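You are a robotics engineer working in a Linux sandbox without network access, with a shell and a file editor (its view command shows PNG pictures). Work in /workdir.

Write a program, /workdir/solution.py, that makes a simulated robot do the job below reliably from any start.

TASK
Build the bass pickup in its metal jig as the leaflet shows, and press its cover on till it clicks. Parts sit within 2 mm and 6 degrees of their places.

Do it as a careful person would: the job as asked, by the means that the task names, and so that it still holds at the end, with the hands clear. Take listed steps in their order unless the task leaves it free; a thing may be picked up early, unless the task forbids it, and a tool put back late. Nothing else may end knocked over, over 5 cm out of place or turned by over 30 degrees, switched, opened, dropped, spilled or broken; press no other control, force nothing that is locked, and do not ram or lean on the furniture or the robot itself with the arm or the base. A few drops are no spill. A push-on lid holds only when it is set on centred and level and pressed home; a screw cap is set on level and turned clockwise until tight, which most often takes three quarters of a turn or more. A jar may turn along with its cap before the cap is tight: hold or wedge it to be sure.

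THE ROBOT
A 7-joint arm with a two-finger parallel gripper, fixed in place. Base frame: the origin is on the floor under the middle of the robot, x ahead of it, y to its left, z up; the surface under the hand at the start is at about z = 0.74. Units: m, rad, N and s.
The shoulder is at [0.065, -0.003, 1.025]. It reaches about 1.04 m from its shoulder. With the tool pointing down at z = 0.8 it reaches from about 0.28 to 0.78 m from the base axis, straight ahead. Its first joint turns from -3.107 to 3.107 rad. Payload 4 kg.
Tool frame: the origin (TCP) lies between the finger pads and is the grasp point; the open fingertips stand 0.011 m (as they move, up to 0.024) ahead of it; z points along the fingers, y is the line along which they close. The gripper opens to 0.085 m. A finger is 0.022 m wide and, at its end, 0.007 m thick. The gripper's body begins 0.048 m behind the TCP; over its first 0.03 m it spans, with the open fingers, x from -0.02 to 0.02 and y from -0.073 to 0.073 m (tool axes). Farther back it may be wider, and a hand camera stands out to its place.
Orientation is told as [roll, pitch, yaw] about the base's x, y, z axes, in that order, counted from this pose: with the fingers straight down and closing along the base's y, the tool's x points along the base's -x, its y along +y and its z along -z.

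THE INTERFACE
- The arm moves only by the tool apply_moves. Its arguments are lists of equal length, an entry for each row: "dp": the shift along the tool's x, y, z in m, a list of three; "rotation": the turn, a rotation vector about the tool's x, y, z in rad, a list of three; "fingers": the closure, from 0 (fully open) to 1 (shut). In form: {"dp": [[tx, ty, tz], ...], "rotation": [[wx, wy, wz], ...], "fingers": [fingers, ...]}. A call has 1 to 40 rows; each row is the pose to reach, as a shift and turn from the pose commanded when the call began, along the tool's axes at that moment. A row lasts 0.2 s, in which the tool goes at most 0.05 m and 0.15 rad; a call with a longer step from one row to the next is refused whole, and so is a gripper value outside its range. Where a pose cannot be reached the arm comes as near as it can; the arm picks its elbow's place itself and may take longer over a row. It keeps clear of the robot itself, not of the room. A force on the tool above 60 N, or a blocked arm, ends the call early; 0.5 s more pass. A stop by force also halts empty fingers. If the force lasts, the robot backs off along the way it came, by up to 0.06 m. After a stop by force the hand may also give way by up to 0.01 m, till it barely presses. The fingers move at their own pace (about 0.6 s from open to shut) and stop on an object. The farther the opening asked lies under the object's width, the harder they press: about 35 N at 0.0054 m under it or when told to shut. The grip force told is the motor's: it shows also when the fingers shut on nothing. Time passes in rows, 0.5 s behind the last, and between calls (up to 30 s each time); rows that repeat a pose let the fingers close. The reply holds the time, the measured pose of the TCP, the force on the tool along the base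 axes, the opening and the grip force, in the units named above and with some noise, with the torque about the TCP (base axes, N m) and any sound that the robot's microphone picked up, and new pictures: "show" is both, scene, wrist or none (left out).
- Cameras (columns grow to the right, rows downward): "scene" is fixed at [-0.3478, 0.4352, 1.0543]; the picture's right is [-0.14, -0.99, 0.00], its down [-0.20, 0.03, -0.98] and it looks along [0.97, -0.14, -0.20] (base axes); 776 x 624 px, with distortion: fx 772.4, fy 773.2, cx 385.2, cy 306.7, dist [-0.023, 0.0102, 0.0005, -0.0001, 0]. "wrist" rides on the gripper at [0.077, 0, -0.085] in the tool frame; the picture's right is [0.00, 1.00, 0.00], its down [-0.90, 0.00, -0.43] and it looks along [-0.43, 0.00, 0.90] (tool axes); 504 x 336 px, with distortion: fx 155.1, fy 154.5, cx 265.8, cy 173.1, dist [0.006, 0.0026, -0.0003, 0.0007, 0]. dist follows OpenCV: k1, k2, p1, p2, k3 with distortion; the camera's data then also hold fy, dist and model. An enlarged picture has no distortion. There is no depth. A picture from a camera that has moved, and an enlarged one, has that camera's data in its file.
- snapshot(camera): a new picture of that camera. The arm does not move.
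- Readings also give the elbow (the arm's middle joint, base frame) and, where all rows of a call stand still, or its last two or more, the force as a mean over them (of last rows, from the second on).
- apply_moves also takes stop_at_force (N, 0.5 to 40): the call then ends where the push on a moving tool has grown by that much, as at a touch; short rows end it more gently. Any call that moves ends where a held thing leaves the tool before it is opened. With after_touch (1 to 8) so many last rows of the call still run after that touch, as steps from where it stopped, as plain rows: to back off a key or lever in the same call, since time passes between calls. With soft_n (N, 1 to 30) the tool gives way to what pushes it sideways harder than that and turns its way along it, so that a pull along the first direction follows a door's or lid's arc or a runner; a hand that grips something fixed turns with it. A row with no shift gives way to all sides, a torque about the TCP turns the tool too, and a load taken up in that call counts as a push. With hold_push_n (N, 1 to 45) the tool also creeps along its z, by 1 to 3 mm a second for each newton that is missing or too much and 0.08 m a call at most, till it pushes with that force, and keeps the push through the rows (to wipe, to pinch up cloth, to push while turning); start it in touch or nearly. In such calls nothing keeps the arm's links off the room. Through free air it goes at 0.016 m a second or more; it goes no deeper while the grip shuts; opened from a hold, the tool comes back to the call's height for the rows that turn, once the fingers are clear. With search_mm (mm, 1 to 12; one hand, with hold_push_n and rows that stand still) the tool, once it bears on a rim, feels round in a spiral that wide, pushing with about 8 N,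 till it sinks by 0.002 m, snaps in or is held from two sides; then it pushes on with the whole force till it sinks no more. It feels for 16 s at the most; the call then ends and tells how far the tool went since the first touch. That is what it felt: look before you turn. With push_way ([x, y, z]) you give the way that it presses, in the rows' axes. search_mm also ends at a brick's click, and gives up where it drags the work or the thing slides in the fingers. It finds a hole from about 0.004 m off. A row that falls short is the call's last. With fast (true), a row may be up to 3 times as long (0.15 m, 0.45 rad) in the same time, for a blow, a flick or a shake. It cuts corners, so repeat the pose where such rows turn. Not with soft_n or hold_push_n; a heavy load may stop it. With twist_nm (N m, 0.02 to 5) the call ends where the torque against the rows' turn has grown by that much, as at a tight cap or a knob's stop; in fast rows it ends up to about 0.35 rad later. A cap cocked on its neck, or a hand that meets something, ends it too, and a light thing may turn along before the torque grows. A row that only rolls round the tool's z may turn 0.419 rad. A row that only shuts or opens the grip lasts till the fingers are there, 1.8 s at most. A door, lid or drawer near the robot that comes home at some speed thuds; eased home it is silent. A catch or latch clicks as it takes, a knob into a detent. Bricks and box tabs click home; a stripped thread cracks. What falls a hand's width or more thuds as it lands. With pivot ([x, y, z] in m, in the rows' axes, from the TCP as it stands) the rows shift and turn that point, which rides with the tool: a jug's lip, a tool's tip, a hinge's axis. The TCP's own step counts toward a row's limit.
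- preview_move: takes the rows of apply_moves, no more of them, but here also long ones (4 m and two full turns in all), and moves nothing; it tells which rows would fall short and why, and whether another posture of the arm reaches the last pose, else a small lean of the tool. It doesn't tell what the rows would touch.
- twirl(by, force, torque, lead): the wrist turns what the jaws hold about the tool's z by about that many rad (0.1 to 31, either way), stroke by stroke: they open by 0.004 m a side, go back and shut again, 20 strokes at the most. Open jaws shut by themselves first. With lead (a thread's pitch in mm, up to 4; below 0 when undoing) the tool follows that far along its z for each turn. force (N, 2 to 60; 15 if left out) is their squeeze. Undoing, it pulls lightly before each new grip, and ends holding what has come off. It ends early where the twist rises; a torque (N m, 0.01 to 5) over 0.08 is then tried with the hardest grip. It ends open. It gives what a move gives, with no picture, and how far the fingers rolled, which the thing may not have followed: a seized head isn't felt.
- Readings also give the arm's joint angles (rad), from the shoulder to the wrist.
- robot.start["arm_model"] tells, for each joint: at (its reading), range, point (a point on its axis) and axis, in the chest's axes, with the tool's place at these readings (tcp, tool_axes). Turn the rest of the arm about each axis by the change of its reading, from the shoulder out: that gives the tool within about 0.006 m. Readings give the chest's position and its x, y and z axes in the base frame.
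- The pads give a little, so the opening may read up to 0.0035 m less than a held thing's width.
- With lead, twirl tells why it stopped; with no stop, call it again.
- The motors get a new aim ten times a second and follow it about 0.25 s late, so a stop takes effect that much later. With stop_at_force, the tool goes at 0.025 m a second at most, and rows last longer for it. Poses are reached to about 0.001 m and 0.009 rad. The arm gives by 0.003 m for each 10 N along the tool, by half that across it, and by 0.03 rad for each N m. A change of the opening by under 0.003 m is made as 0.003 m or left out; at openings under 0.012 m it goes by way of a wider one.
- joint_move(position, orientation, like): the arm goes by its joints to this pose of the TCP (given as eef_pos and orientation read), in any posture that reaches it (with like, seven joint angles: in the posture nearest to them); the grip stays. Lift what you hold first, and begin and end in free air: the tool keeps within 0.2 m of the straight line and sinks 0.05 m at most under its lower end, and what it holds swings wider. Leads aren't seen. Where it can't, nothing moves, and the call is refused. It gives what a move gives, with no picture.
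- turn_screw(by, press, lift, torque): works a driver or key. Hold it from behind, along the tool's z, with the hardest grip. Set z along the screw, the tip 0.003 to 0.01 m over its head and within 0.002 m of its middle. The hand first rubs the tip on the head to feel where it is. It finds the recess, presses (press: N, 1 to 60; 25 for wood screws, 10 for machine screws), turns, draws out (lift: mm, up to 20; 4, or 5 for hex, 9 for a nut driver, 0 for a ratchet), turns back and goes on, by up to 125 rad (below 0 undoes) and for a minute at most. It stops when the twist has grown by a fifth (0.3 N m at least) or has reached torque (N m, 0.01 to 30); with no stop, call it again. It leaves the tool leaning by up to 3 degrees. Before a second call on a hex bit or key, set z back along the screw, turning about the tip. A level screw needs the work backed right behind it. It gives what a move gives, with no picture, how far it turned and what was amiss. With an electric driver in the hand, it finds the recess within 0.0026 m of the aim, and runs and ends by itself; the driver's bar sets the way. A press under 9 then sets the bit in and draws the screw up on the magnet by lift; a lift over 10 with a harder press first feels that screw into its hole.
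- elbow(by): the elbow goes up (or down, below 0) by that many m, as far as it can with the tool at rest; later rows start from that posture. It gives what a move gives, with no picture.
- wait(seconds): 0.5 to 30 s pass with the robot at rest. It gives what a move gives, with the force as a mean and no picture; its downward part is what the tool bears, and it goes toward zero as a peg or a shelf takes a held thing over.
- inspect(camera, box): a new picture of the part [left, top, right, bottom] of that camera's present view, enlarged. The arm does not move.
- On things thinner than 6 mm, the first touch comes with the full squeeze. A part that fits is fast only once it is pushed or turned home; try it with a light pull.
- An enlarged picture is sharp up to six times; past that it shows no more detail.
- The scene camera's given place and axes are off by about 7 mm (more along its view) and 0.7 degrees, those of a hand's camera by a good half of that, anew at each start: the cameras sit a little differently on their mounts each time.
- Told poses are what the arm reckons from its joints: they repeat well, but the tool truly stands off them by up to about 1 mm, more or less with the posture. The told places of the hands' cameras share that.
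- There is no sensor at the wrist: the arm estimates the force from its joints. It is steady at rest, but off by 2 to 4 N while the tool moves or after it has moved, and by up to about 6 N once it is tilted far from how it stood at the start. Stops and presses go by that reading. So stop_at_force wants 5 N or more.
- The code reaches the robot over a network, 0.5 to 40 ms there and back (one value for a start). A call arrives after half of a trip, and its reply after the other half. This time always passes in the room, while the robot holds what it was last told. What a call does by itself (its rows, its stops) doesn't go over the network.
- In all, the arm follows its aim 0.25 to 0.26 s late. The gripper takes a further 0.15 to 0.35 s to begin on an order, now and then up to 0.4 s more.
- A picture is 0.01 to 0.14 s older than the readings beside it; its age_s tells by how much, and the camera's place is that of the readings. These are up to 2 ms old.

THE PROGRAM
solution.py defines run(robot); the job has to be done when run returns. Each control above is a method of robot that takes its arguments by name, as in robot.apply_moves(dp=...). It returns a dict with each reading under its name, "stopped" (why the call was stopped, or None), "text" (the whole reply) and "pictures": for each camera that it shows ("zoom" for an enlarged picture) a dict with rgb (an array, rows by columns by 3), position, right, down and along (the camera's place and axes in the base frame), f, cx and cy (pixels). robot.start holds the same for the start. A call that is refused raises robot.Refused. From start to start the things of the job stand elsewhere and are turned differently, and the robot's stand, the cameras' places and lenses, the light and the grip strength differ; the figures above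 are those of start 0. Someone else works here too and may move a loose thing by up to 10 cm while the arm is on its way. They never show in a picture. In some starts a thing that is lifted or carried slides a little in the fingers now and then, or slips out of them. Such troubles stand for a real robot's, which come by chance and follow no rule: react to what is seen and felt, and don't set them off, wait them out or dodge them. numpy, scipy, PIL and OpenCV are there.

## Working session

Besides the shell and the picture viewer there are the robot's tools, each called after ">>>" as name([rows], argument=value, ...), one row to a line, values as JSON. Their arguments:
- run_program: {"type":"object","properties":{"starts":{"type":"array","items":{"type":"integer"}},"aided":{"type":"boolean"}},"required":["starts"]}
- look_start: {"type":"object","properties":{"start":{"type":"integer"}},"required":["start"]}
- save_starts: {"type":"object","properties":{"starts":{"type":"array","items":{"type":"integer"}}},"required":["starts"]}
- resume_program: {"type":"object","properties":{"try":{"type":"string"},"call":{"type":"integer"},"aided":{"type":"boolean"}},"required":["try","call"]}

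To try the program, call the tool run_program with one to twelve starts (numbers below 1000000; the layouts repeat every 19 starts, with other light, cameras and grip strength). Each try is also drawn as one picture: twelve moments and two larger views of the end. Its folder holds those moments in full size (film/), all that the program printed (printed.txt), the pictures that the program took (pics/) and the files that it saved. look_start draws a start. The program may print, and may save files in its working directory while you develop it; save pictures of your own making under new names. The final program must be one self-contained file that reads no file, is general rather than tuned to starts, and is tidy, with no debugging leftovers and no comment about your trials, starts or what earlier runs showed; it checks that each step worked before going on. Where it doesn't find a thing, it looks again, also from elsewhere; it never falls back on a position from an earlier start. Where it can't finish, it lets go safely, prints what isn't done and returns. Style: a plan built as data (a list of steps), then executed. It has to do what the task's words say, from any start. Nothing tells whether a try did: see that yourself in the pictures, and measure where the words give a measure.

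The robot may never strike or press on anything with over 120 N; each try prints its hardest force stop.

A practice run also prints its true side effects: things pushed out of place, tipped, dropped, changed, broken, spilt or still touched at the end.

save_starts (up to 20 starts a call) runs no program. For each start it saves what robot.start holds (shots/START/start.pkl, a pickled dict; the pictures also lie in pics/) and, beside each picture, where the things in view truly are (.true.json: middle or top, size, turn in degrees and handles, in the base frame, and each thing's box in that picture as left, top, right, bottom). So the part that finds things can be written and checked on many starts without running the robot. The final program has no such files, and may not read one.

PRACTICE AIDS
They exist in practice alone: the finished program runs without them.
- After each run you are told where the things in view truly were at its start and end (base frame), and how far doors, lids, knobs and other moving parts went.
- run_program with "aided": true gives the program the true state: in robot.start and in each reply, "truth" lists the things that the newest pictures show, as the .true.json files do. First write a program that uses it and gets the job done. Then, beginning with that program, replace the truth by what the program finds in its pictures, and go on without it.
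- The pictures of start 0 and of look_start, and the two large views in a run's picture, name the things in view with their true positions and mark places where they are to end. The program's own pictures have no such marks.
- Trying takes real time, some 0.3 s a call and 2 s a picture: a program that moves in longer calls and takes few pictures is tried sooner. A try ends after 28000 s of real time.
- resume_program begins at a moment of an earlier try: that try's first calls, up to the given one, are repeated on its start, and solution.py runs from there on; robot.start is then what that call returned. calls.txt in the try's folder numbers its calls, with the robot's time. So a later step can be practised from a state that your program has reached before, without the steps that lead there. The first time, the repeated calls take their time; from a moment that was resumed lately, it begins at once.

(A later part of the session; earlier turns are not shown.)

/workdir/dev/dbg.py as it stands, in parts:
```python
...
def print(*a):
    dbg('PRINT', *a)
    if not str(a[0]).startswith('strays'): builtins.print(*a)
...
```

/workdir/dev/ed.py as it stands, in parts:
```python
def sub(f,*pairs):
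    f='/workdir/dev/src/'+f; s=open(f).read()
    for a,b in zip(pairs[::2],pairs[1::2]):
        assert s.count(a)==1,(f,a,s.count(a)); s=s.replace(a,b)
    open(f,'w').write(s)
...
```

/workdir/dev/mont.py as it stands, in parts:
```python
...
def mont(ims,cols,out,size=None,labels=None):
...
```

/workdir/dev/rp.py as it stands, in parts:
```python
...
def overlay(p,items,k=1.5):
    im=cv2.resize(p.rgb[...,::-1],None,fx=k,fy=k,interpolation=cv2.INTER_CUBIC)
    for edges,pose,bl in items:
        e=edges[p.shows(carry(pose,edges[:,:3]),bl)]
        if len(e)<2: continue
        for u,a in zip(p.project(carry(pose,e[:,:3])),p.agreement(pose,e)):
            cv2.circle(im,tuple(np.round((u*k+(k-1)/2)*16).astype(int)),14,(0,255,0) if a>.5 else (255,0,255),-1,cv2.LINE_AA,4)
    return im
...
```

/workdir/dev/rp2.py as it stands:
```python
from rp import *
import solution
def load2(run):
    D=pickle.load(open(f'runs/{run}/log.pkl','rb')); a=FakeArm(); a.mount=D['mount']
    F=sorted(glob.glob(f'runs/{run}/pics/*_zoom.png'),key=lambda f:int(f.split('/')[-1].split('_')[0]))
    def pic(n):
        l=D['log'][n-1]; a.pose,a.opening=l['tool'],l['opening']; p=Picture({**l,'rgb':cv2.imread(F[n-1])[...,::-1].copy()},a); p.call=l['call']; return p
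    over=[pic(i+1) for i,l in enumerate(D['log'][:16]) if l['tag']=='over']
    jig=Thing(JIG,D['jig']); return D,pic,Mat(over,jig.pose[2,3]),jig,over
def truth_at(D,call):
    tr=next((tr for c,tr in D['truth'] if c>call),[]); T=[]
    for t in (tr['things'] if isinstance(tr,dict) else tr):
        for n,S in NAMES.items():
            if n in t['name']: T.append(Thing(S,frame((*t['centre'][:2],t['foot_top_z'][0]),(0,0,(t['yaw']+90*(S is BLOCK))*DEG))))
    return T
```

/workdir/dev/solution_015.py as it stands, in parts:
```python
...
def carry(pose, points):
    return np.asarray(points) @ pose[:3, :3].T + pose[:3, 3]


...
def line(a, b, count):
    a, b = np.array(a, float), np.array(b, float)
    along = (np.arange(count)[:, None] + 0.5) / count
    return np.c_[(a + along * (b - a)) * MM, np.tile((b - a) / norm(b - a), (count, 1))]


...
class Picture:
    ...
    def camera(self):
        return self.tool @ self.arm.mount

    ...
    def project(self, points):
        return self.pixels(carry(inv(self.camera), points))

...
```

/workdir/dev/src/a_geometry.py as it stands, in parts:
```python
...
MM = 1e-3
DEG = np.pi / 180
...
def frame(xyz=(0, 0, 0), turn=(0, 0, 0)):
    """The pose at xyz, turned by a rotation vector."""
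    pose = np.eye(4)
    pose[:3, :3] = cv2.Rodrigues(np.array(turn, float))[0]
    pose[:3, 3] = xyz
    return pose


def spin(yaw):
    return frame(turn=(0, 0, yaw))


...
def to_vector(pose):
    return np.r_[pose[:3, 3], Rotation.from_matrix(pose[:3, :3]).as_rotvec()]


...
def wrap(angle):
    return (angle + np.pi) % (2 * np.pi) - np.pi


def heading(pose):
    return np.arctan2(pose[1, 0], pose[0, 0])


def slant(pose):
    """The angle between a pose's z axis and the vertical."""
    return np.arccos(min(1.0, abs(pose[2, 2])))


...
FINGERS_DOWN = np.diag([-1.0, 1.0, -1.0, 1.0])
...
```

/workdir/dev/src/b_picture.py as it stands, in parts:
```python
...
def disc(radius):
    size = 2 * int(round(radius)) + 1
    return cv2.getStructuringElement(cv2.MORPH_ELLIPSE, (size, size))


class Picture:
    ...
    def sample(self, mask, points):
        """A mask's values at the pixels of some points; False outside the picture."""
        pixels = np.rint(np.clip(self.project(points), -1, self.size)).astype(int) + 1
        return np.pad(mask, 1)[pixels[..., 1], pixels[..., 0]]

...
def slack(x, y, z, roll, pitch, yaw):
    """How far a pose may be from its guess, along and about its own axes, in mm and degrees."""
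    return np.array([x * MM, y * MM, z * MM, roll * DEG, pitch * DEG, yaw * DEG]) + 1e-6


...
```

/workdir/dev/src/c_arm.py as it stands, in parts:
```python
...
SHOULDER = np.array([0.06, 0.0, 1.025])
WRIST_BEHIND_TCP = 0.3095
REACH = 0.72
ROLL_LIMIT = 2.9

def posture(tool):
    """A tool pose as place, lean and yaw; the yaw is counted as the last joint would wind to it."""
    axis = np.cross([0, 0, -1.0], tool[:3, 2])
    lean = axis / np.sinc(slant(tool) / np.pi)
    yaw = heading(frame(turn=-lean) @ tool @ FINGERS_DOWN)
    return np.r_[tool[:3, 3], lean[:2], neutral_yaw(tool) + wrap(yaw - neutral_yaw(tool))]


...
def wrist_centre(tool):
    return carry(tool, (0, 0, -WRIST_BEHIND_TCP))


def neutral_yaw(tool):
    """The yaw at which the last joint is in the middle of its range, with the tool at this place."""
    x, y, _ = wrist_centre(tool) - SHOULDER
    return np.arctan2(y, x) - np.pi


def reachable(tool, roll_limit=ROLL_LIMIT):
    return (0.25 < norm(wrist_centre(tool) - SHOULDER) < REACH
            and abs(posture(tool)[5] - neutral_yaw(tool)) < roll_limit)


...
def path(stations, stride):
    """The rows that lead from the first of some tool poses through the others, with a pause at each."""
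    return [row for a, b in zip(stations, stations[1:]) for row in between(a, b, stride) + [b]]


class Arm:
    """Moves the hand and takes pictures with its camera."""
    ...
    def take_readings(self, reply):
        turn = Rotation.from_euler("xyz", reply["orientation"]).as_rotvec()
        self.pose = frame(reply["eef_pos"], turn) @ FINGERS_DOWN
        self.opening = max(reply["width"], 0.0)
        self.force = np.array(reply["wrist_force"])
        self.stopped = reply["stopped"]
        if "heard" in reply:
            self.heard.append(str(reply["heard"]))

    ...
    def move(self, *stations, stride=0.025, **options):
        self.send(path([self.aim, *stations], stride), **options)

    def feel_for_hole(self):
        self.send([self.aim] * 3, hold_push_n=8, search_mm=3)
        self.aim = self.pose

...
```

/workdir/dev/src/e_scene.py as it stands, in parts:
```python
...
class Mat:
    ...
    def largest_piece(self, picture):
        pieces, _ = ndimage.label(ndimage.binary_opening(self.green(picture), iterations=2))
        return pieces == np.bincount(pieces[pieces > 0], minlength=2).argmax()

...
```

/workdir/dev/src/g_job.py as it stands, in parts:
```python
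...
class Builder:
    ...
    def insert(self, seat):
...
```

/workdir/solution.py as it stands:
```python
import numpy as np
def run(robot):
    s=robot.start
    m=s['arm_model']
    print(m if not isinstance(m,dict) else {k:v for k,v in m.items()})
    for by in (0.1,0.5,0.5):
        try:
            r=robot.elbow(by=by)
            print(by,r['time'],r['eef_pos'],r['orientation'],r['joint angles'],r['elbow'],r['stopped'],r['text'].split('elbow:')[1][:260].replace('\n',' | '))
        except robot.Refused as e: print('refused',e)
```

```bash
cd /workdir && cat dev/src/a_geometry.py dev/src/b_picture.py dev/src/c_arm.py > solution.py && cat >> solution.py <<'E'

def run(robot):
    arm=Arm(robot); last={}
    take=arm.take_readings
    def tr(r): take(r); last.update(r)
    arm.take_readings=tr
    def show(tag): print(tag,np.round(last['joint angles'],2).tolist(),round(last['elbow'][2],3),last['time'],'approx q7',round(posture(arm.aim)[5]-neutral_yaw(arm.aim),2), 'short' in last['text'])
    def T(x,y,z,yaw,lx=0,ly=0): return frame((x,y,z),(lx*DEG,ly*DEG,0))@spin(yaw*DEG)@FINGERS_DOWN
    for tag,t in [('mid',T(.35,.35,.95,-135)),('yaw0',T(.35,.35,.95,0)),('yaw-270',T(.35,.35,.95,-270)),('back',T(.35,.35,.95,-135)),
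                  ('left',T(.2,.45,.95,-135)),('lean',T(.2,.45,.95,-135,25,25)),('unlean',T(.2,.45,.95,-135)),('mid',T(.35,.35,.95,-135)),
                  ('lean2',T(.35,.35,.95,-135,-30,-30)),('yaw',T(.35,.35,.95,-45,-30,-30)),('unlean',T(.35,.35,.95,-45)),('leanin',T(.35,.35,.95,-45,-30,30)),('lean side',T(.35,.35,.95,-45,30,30)),('leanout',T(.35,.35,.95,-45,30,-30)),('unlean',T(.35,.35,.95,-45))]:
        arm.move(t); show(tag)
    for by in (.05,.4):
        arm.take_readings(robot.elbow(by=by)); show('elbow'); print(sv(inv(arm.aim)@arm.pose), last['text'][-330:-110])
    arm.move(T(.35,.35,.95,-45,30,30)); show('lean')
    arm.take_readings(robot.elbow(by=.4)); show('elbow'); print(sv(inv(arm.aim)@arm.pose))
    arm.move(T(.35,.35,.95,-45)); show('unlean')
def sv(T):
    v = to_vector(T); return np.round(np.r_[v[:3] / MM, v[3:] / DEG],2)
E
```

```text
(no output)
```

>>> run_program(starts=[0])

```text
start 0: the program ran to its end; ended at 58 s after 21 calls; force stops 0; side effects: none; picture: runs/018_start0/film.png
truly, at the start (base frame, m): brass baseplate middle [0.451, 0.611, 0.751], turned -157.0 degrees; grey ferrite bar middle [0.387, 0.45, 0.744], turned 131.0 degrees; wound bobbin middle [0.365, 0.357, 0.746], turned 36.0 degrees; wound bobbin middle [0.341, 0.56, 0.746], turned -169.0 degrees; steel pole piece middle [0.32, 0.38, 0.751], turned -56.0 degrees; steel pole piece middle [0.674, 0.423, 0.751], turned 147.0 degrees; steel pole piece middle [0.566, 0.557, 0.751], turned -130.0 degrees; steel pole piece middle [0.543, 0.524, 0.751], turned 120.0 degrees; steel pole piece middle [0.457, 0.404, 0.751], turned 81.0 degrees; steel pole piece middle [0.593, 0.197, 0.751], turned 175.0 degrees; steel pole piece middle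 [0.681, 0.25, 0.751], turned -70.0 degrees; steel pole piece middle [0.389, 0.526, 0.751], turned -66.0 degrees; cream bass pickup cover middle [0.442, 0.305, 0.751], turned -134.0 degrees; hand brush middle [0.12, 0.665, 0.889], turned -43.0 degrees; pole block middle [0.571, 0.324, 0.748], turned -45.0 degrees
truly, at the end (base frame, m): brass baseplate middle [0.451, 0.611, 0.751], turned -157.0 degrees; grey ferrite bar middle [0.387, 0.45, 0.744], turned 131.0 degrees; wound bobbin middle [0.365, 0.357, 0.746], turned 36.0 degrees; wound bobbin middle [0.341, 0.56, 0.746], turned -169.0 degrees; steel pole piece middle [0.32, 0.38, 0.751], turned -56.0 degrees; steel pole piece middle [0.674, 0.423, 0.751], turned 147.0 degrees; steel pole piece middle [0.566, 0.557, 0.751], turned -130.0 degrees; steel pole piece middle [0.543, 0.524, 0.751], turned 120.0 degrees; steel pole piece middle [0.457, 0.404, 0.751], turned 81.0 degrees; steel pole piece middle [0.593, 0.197, 0.751], turned 175.0 degrees; steel pole piece middle [0.681, 0.25, 0.751], turned -70.0 degrees; steel pole piece middle [0.389, 0.526, 0.751], turned -66.0 degrees; cream bass pickup cover middle [0.442, 0.305, 0.751], turned -134.0 degrees; pole block middle [0.571, 0.324, 0.748], turned -45.0 degrees; hand brush middle [0.12, 0.665, 0.889], turned -43.0 degrees
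mid [1.23, 0.46, 0.52, 1.63, -0.25, 1.12, 0.15] 1.4 4.8 approx q7 -0.09 False
yaw0 [0.84, 0.43, -0.04, 1.63, 0.02, 1.08, 2.25] 1.407 9.5 approx q7 2.26 False
yaw-270 [1.58, 0.64, 1.14, 1.65, -0.6, 1.26, -1.88] 1.36 18.7 approx q7 -2.45 False
back [1.22, 0.46, 0.51, 1.64, -0.25, 1.11, 0.14] 1.401 23.4 approx q7 -0.09 False
left [1.57, 0.49, 0.47, 1.58, -0.24, 1.13, -0.26] 1.394 25.7 approx q7 -0.48 False
lean [1.07, 0.44, 0.26, 1.84, -0.87, 1.05, 0.48] 1.404 27.7 approx q7 -0.1 False
unlean [1.57, 0.48, 0.46, 1.58, -0.23, 1.12, -0.27] 1.396 29.6 approx q7 -0.48 False
mid [1.21, 0.46, 0.5, 1.63, -0.24, 1.11, 0.13] 1.401 31.9 approx q7 -0.09 False
lean2 [1.71, 0.74, 0.72, 1.53, 0.25, 1.26, -0.4] 1.331 34.0 approx q7 -0.51 False
yaw [1.47, 0.67, 0.3, 1.52, 0.5, 1.34, 0.95] 1.354 37.5 approx q7 1.07 False
unlean [0.95, 0.44, 0.11, 1.62, -0.05, 1.09, 1.53] 1.406 39.7 approx q7 1.48 False
leanin [0.74, 1.01, -0.33, 0.82, 0.14, 2.05, 1.36] 1.251 42.8 approx q7 1.51 False
lean side [0.04, 0.71, -0.65, 1.61, -0.35, 1.13, 1.92] 1.347 45.3 approx q7 1.9 False
leanout [1.26, 0.17, 0.36, 2.39, -0.26, -0.14, 1.69] 1.439 48.4 approx q7 1.4 False
unlean [1.28, 0.48, 0.61, 1.64, -0.3, 1.13, 1.76] 1.397 50.6 approx q7 1.48 False
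elbow [1.18, 0.45, 0.45, 1.64, -0.22, 1.11, 1.68] 1.402 51.8 approx q7 1.48 False
[ 0.28 -0.31 -0.02  0.02  0.15  0.05] : [0.5, -1.3, -1.0]
torque: [0.31, 0.0, 0.18]
width: 0.0851
gripper_force: 0.1
joint angles: [1.18, 0.452, 0.449, 1.635, -0.216, 1.107, 1.682]
elbow: [0.136, 0.17, 1.402]
out of reach, approached as far as the arm can: r
elbow [1.18, 0.45, 0.45, 1.64, -0.22, 1.11, 1.68] 1.402 52.6 approx q7 1.48 False
[ 0.28 -0.31  0.08  0.08  0.15 -0.06]  [0.6, -1.1, -1.1]
torque: [0.27, 0.0, 0.16]
width: 0.0851
gripper_force: 0.0
joint angles: [1.182, 0.452, 0.449, 1.635, -0.216, 1.107, 1.684]
elbow: [0.136, 0.17, 1.402]
out of reach, approached as far as the arm can: r
lean [0.56, 0.6, 0.21, 1.66, -0.81, 1.36, 2.35] 1.372 54.7 approx q7 1.92 False
elbow [0.56, 0.6, 0.21, 1.66, -0.81, 1.36, 2.35] 1.372 55.5 approx q7 1.92 False
[-0.06 -0.57  0.4  -0.11  0.09  0.12]
unlean [1.17, 0.44, 0.42, 1.64, -0.2, 1.1, 1.67] 1.403 57.6 approx q7 1.48 False
```

```bash
cd /workdir && cp dev/solution_015.py solution.py && cat > dev/m1.py <<'E'
from rp2 import *
import builtins
D,pic,mat,jig,over=load2('015_start0')
ims=[]
# orthophotos at several heights in the mat frame
def ortho(p,z,x0,x1,y0,y1,k=1500):
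    x,y=np.meshgrid(np.arange(x0,x1,1/k),np.arange(y1,y0,-1/k))
    g=carry(mat.pose,np.stack([x,y,0*x+z],-1))
    im=cv2.remap(p.rgb[...,::-1].copy(),p.project(g).astype(np.float32),None,cv2.INTER_CUBIC)
    for xx in np.arange(-.5,-.25,.05): cv2.line(im,(int((xx-x0)*k),0),(int((xx-x0)*k),im.shape[0]),(0,255,255),1)
    for yy in np.arange(-.1,.4,.1): cv2.line(im,(0,int((y1-yy)*k)),(im.shape[1],int((y1-yy)*k)),(255,255,0),1)
    return im
for z in (0,.11):
    for i in (2,3,4,5):
        ims.append(ortho(over[i],z,-.52,-.27,-.08,.25))
mont(ims,4,'v/a.png')
for p in over: builtins.print(carry(inv(mat.pose),p.camera[:3,3]).round(3)*1000)
E
python3 dev/m1.py
```

```text
[-223.  -62.  390.]
[-117.  263.  389.]
[-22. 280. 389.]
[  2.  75. 389.]
[-350.  183.  390.]
[  1. 313. 399.]
[298. 182. 392.]
```

View /workdir/v/a.png

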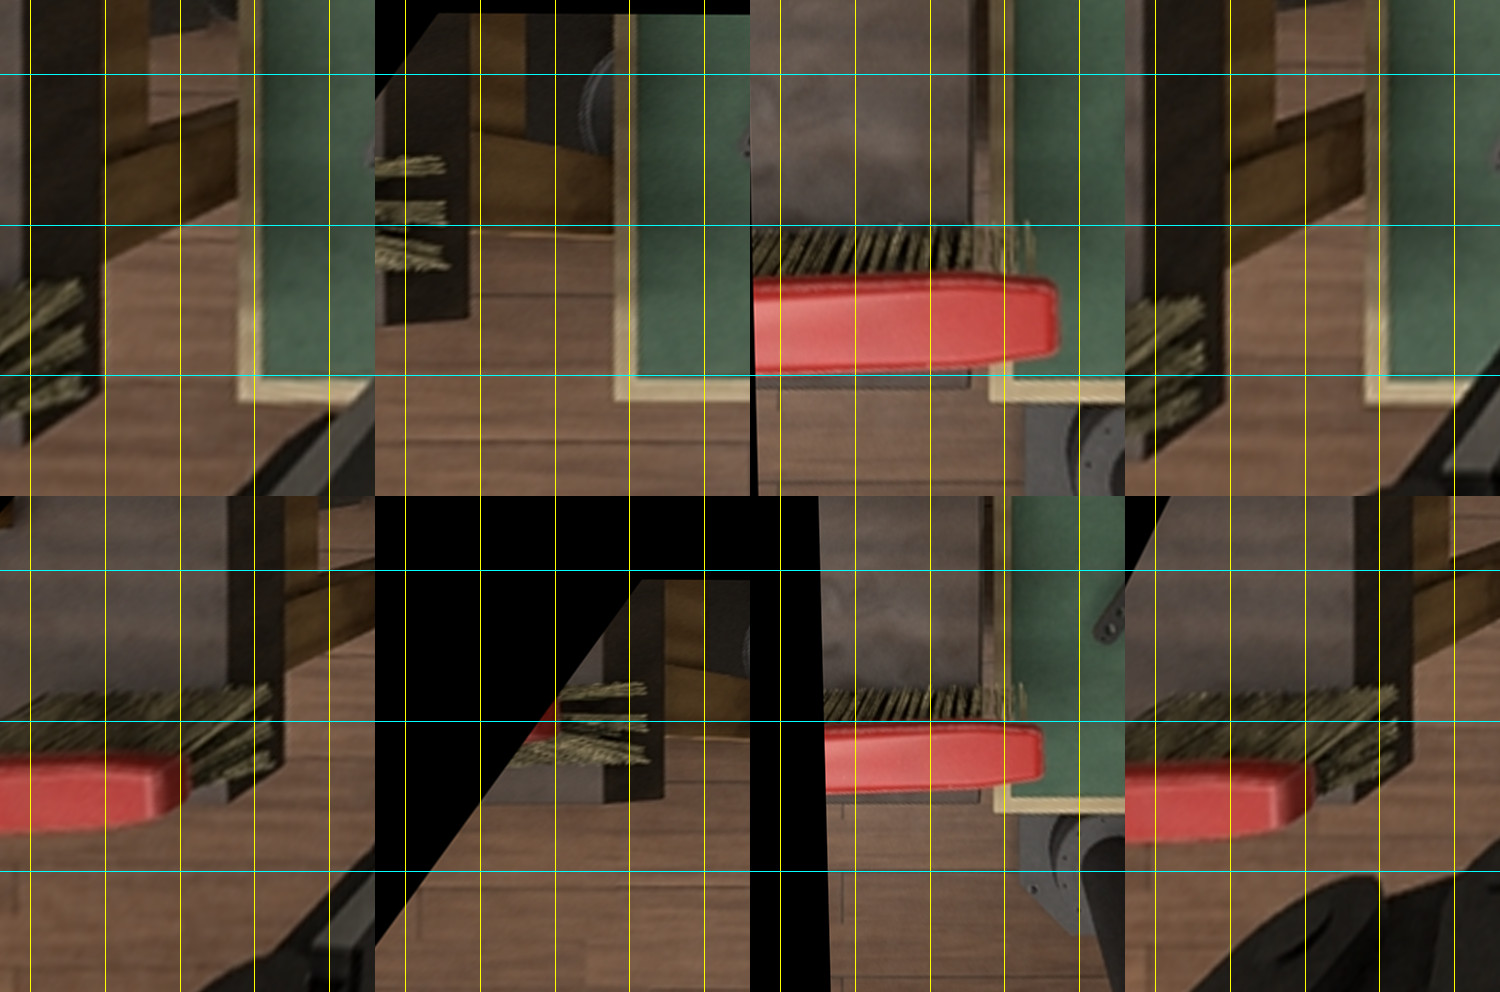

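```bash
cd /workdir && cat > dev/m2.py <<'E'
from rp2 import *
import builtins
P=builtins.print
W,H=210,297
def edges(W,H): return np.vstack([line((-W,0,0),(W,0,0),80),line((-W,0,0),(-W,0,H),40),line((W,0,0),(W,0,H),40),line((-W,0,H),(W,0,H),40)])
def foot(mat,p):
    x,y=np.meshgrid(np.arange(-mat.half_width+.01,mat.half_width-.01,.004),np.arange(.2,.6,.002),indexing='ij')
    g=carry(mat.pose,np.stack([x,y,0*x],-1))
    big=ndimage.binary_opening(~ndimage.binary_fill_holes(mat.largest_piece(p)),disc(6))
    m=p.sample(big,g)
    cols=m.any(1); pts=np.c_[x[:,0],y[0][m.argmax(1)]][cols]
    best=max(((abs((pts-a)@[-np.sin(t),np.cos(t)])<.004) for a in pts[::4] for t in np.arange(-30,30)*DEG),key=np.sum)
    k,c=np.polyfit(*pts[best].T,1); xs=pts[best,0]; xm=(xs.min()+xs.max())/2
    return mat.at(xm,k*xm+c)@spin(np.arctan(k)),np.ptp(xs)
ims=[]
for run in ['015_start0','015_start2','015_start5','015_start7','015_start1','015_start8','015_start18','015_start11','014_start4','014_start9','014_start10']:
    D,pic,mat,jig,over=load2(run)
    f,w=foot(mat,over[5]); E=edges(W,H)
    g=f@frame(turn=(-26*DEG,0,0))
    pose,q=fit(over[2:],E,g,slack(5,5,5,3,0,2),(6*MM,4*MM,3*MM,2*MM,MM,MM))
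    r=inv(mat.pose)@pose
    P(run,round(w,3),sv(inv(mat.pose)@f)[[0,1,5]],'->',(r[:3,3]*1e3).round(1),round(heading(r)/DEG,1),'lean',round(slant(r)/DEG,1),round(q,2))
    if run in('015_start0','015_start7'): ims+=[overlay(over[i],[(E,pose,[])],1) for i in (4,5,6)]
mont(ims,3,'v/a.png')
E
python3 dev/m2.py
```

```text
015_start0 0.424 [ 10.72 415.92  10.13] -> [ 11.5 415.6   3. ] 10.0 lean 27.0 0.74
015_start2 0.404 [  0.71 391.59   4.39] -> [  3.8 391.5   6.6] 4.2 lean 25.8 0.7
015_start5 0.432 [-45.42 412.42  -3.82] -> [-45.7 410.7   5.2] -3.9 lean 26.6 0.82
015_start7 0.428 [-103.13  415.3     7.19] -> [-100.6  415.4    1.4] 7.1 lean 25.0 0.78
015_start1 0.424 [-76.65 410.67 -13.4 ] -> [-74.9 410.1   3.8] -13.4 lean 29.5 0.79
015_start8 0.428 [-119.11  405.33   -3.38] -> [-120.3  405.1    2.9] -3.6 lean 26.9 0.82
015_start18 0.428 [-119.28  400.87   -0.5 ] -> [-114.5  400.     6.2] -0.6 lean 27.4 0.8
015_start11 0.428 [-79.74 413.46 -10.77] -> [-76.3 412.7   1. ] -10.7 lean 25.3 0.73
014_start4 0.432 [-17.01 408.92   2.62] -> [-17.  407.4   5.9] 2.6 lean 30.2 0.81
014_start9 0.428 [-43.81 406.44   5.11] -> [-42.2 404.8   4.2] 5.1 lean 29.9 0.9
014_start10 0.432 [-89.68 373.36   1.18] -> [-85.2 373.    3.8] 1.1 lean 26.9 0.72
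```

View /workdir/v/a.png

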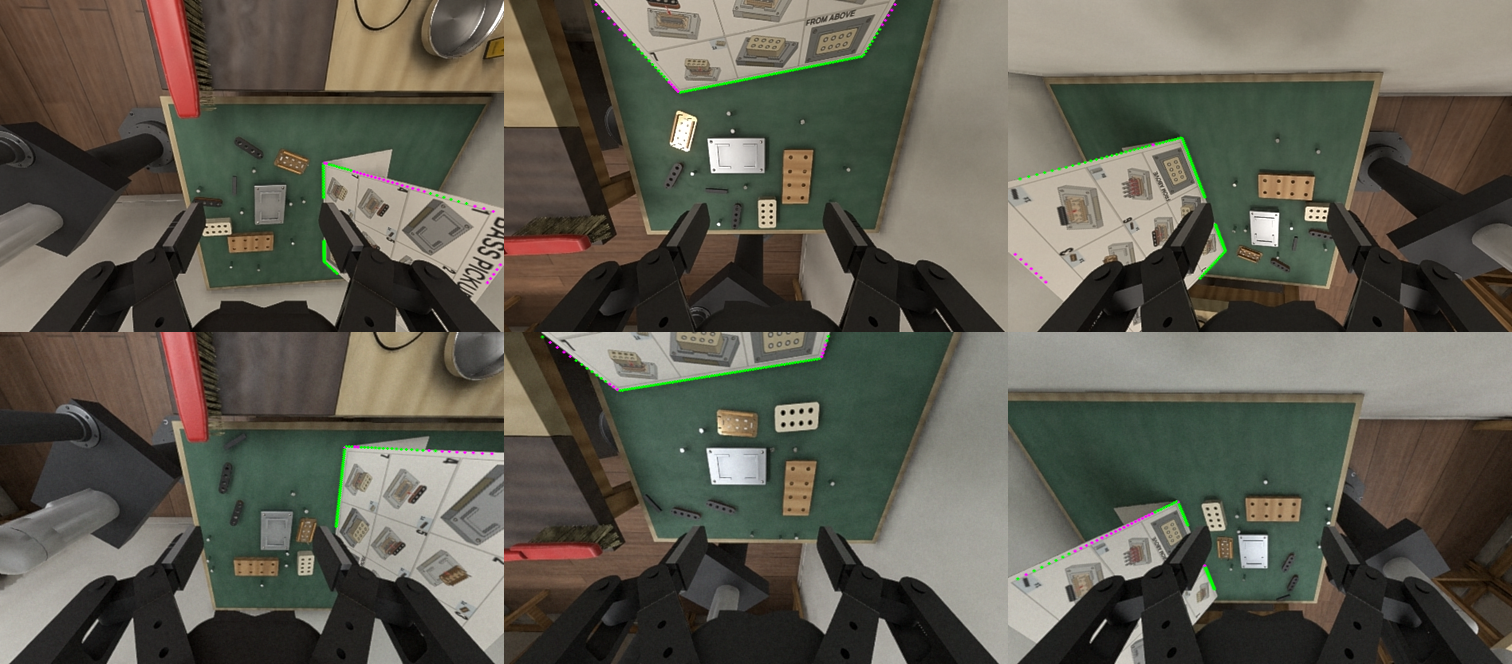

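```bash
cd /workdir && cp -r dev/src dev/src_015 && cat dev/ed.py dev/build.sh && python3 - <<'E'
import sys; sys.path.insert(0,'dev')
from ed import *
# ---- arm
sub('c_arm.py','''WRIST_BEHIND_TCP = 0.3095
REACH = 0.72
''','''UPPER_ARM, FOREARM, WRIST_BEHIND_TCP = 0.4208, 0.3143, 0.3095
REACH = 0.72
''',
'''    return (0.25 < norm(wrist_centre(tool) - SHOULDER) < REACH
            and abs(posture(tool)[5] - neutral_yaw(tool)) < roll_limit)
''','''    """Whether the arm gets to a tool pose with its elbow up, and its wrist neither straight nor at an end."""
    x, y, z = wrist_centre(tool) - SHOULDER
    span = norm([x, y, z])
    if not 0.25 < span < REACH:
        return False
    dip = np.arccos((span ** 2 + FOREARM ** 2 - UPPER_ARM ** 2) / (2 * span * FOREARM)) - np.arcsin(z / span)
    wrist = (spin(np.arctan2(y, x)) @ frame(turn=(0, np.pi / 2 + dip, 0))).T @ tool
    yaw = posture(tool)[5] - neutral_yaw(tool)
    roll = yaw + wrap(-np.arctan2(wrist[2, 1], -wrist[2, 0]) + np.pi - yaw)
    return np.cos(1.97) < wrist[2, 2] < np.cos(0.25) and max(abs(yaw), abs(roll)) < roll_limit
''',
'''        self.stopped = reply["stopped"]
''','''        self.joints, self.stopped = reply["joint angles"], reply["stopped"]
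''',
'''    def feel_for_hole(self):''','''    def keep_elbow_up(self):
        if abs(self.joints[2]) > 0.8:
            self.take_readings(self.robot.elbow(by=0.4))
            self.aim = self.pose

    def feel_for_hole(self):''')
E
cat > dev/t_ik.py <<'E'
from rp import *
import builtins
def T(x,y,z,yaw,lx=0,ly=0): return frame((x,y,z),(lx*DEG,ly*DEG,0))@spin(yaw*DEG)@FINGERS_DOWN
for tool in [T(.35,.35,.95,0),T(.2,.45,.95,-135,25,25),T(.35,.35,.95,-45,-30,30),T(.35,.35,.95,-45,30,30),T(.35,.35,.95,-45,30,-30),T(.35,.35,.95,-45,-30,-30)]:
    x, y, z = wrist_centre(tool) - SHOULDER; span = norm([x, y, z])
    dip = np.arccos((span ** 2 + FOREARM ** 2 - UPPER_ARM ** 2) / (2 * span * FOREARM)) - np.arcsin(z / span)
    wrist = (spin(np.arctan2(y, x)) @ frame(turn=(0, np.pi / 2 + dip, 0))).T @ tool
    yaw = posture(tool)[5] - neutral_yaw(tool)
    roll = yaw + wrap(-np.arctan2(wrist[2, 1], -wrist[2, 0]) + np.pi - yaw)
    builtins.print(round(np.arccos(wrist[2,2]),2),round(yaw,2),round(roll,2),reachable(tool))
E
dev/build.sh; python3 dev/t_ik.py
```

```text
def sub(f,*pairs):
    f='/workdir/dev/src/'+f; s=open(f).read()
    for a,b in zip(pairs[::2],pairs[1::2]):
        assert s.count(a)==1,(f,a,s.count(a)); s=s.replace(a,b)
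    open(f,'w').write(s)
def cut(f,a,b,new):
    f='/workdir/dev/src/'+f; s=open(f).read(); assert s.count(a)==1,(f,a,s.count(a)); i=s.index(a); j=s.index(b,i+1) if b else len(s)
    open(f,'w').write(s[:i]+new+s[j:])
#!/bin/bash
cd /workdir
if [ "$1" = final ]; then cat dev/src/[a-z]_*.py | grep -v '#DBG' | python3 -c "
import sys,re; sys.stdout.write(re.sub(r'\n{4,}', '\n\n\n', sys.stdin.read()))" > solution.py
else cat dev/src/[a-z]_*.py dev/dbg.py $1 > solution.py; fi
python3 -c "import solution"
1.08 2.26 2.26 True
0.96 -0.1 0.39 True
2.08 1.51 1.5 False
1.29 1.92 2.27 True
0.18 1.4 -1.02 False
1.42 1.06 0.82 True
```

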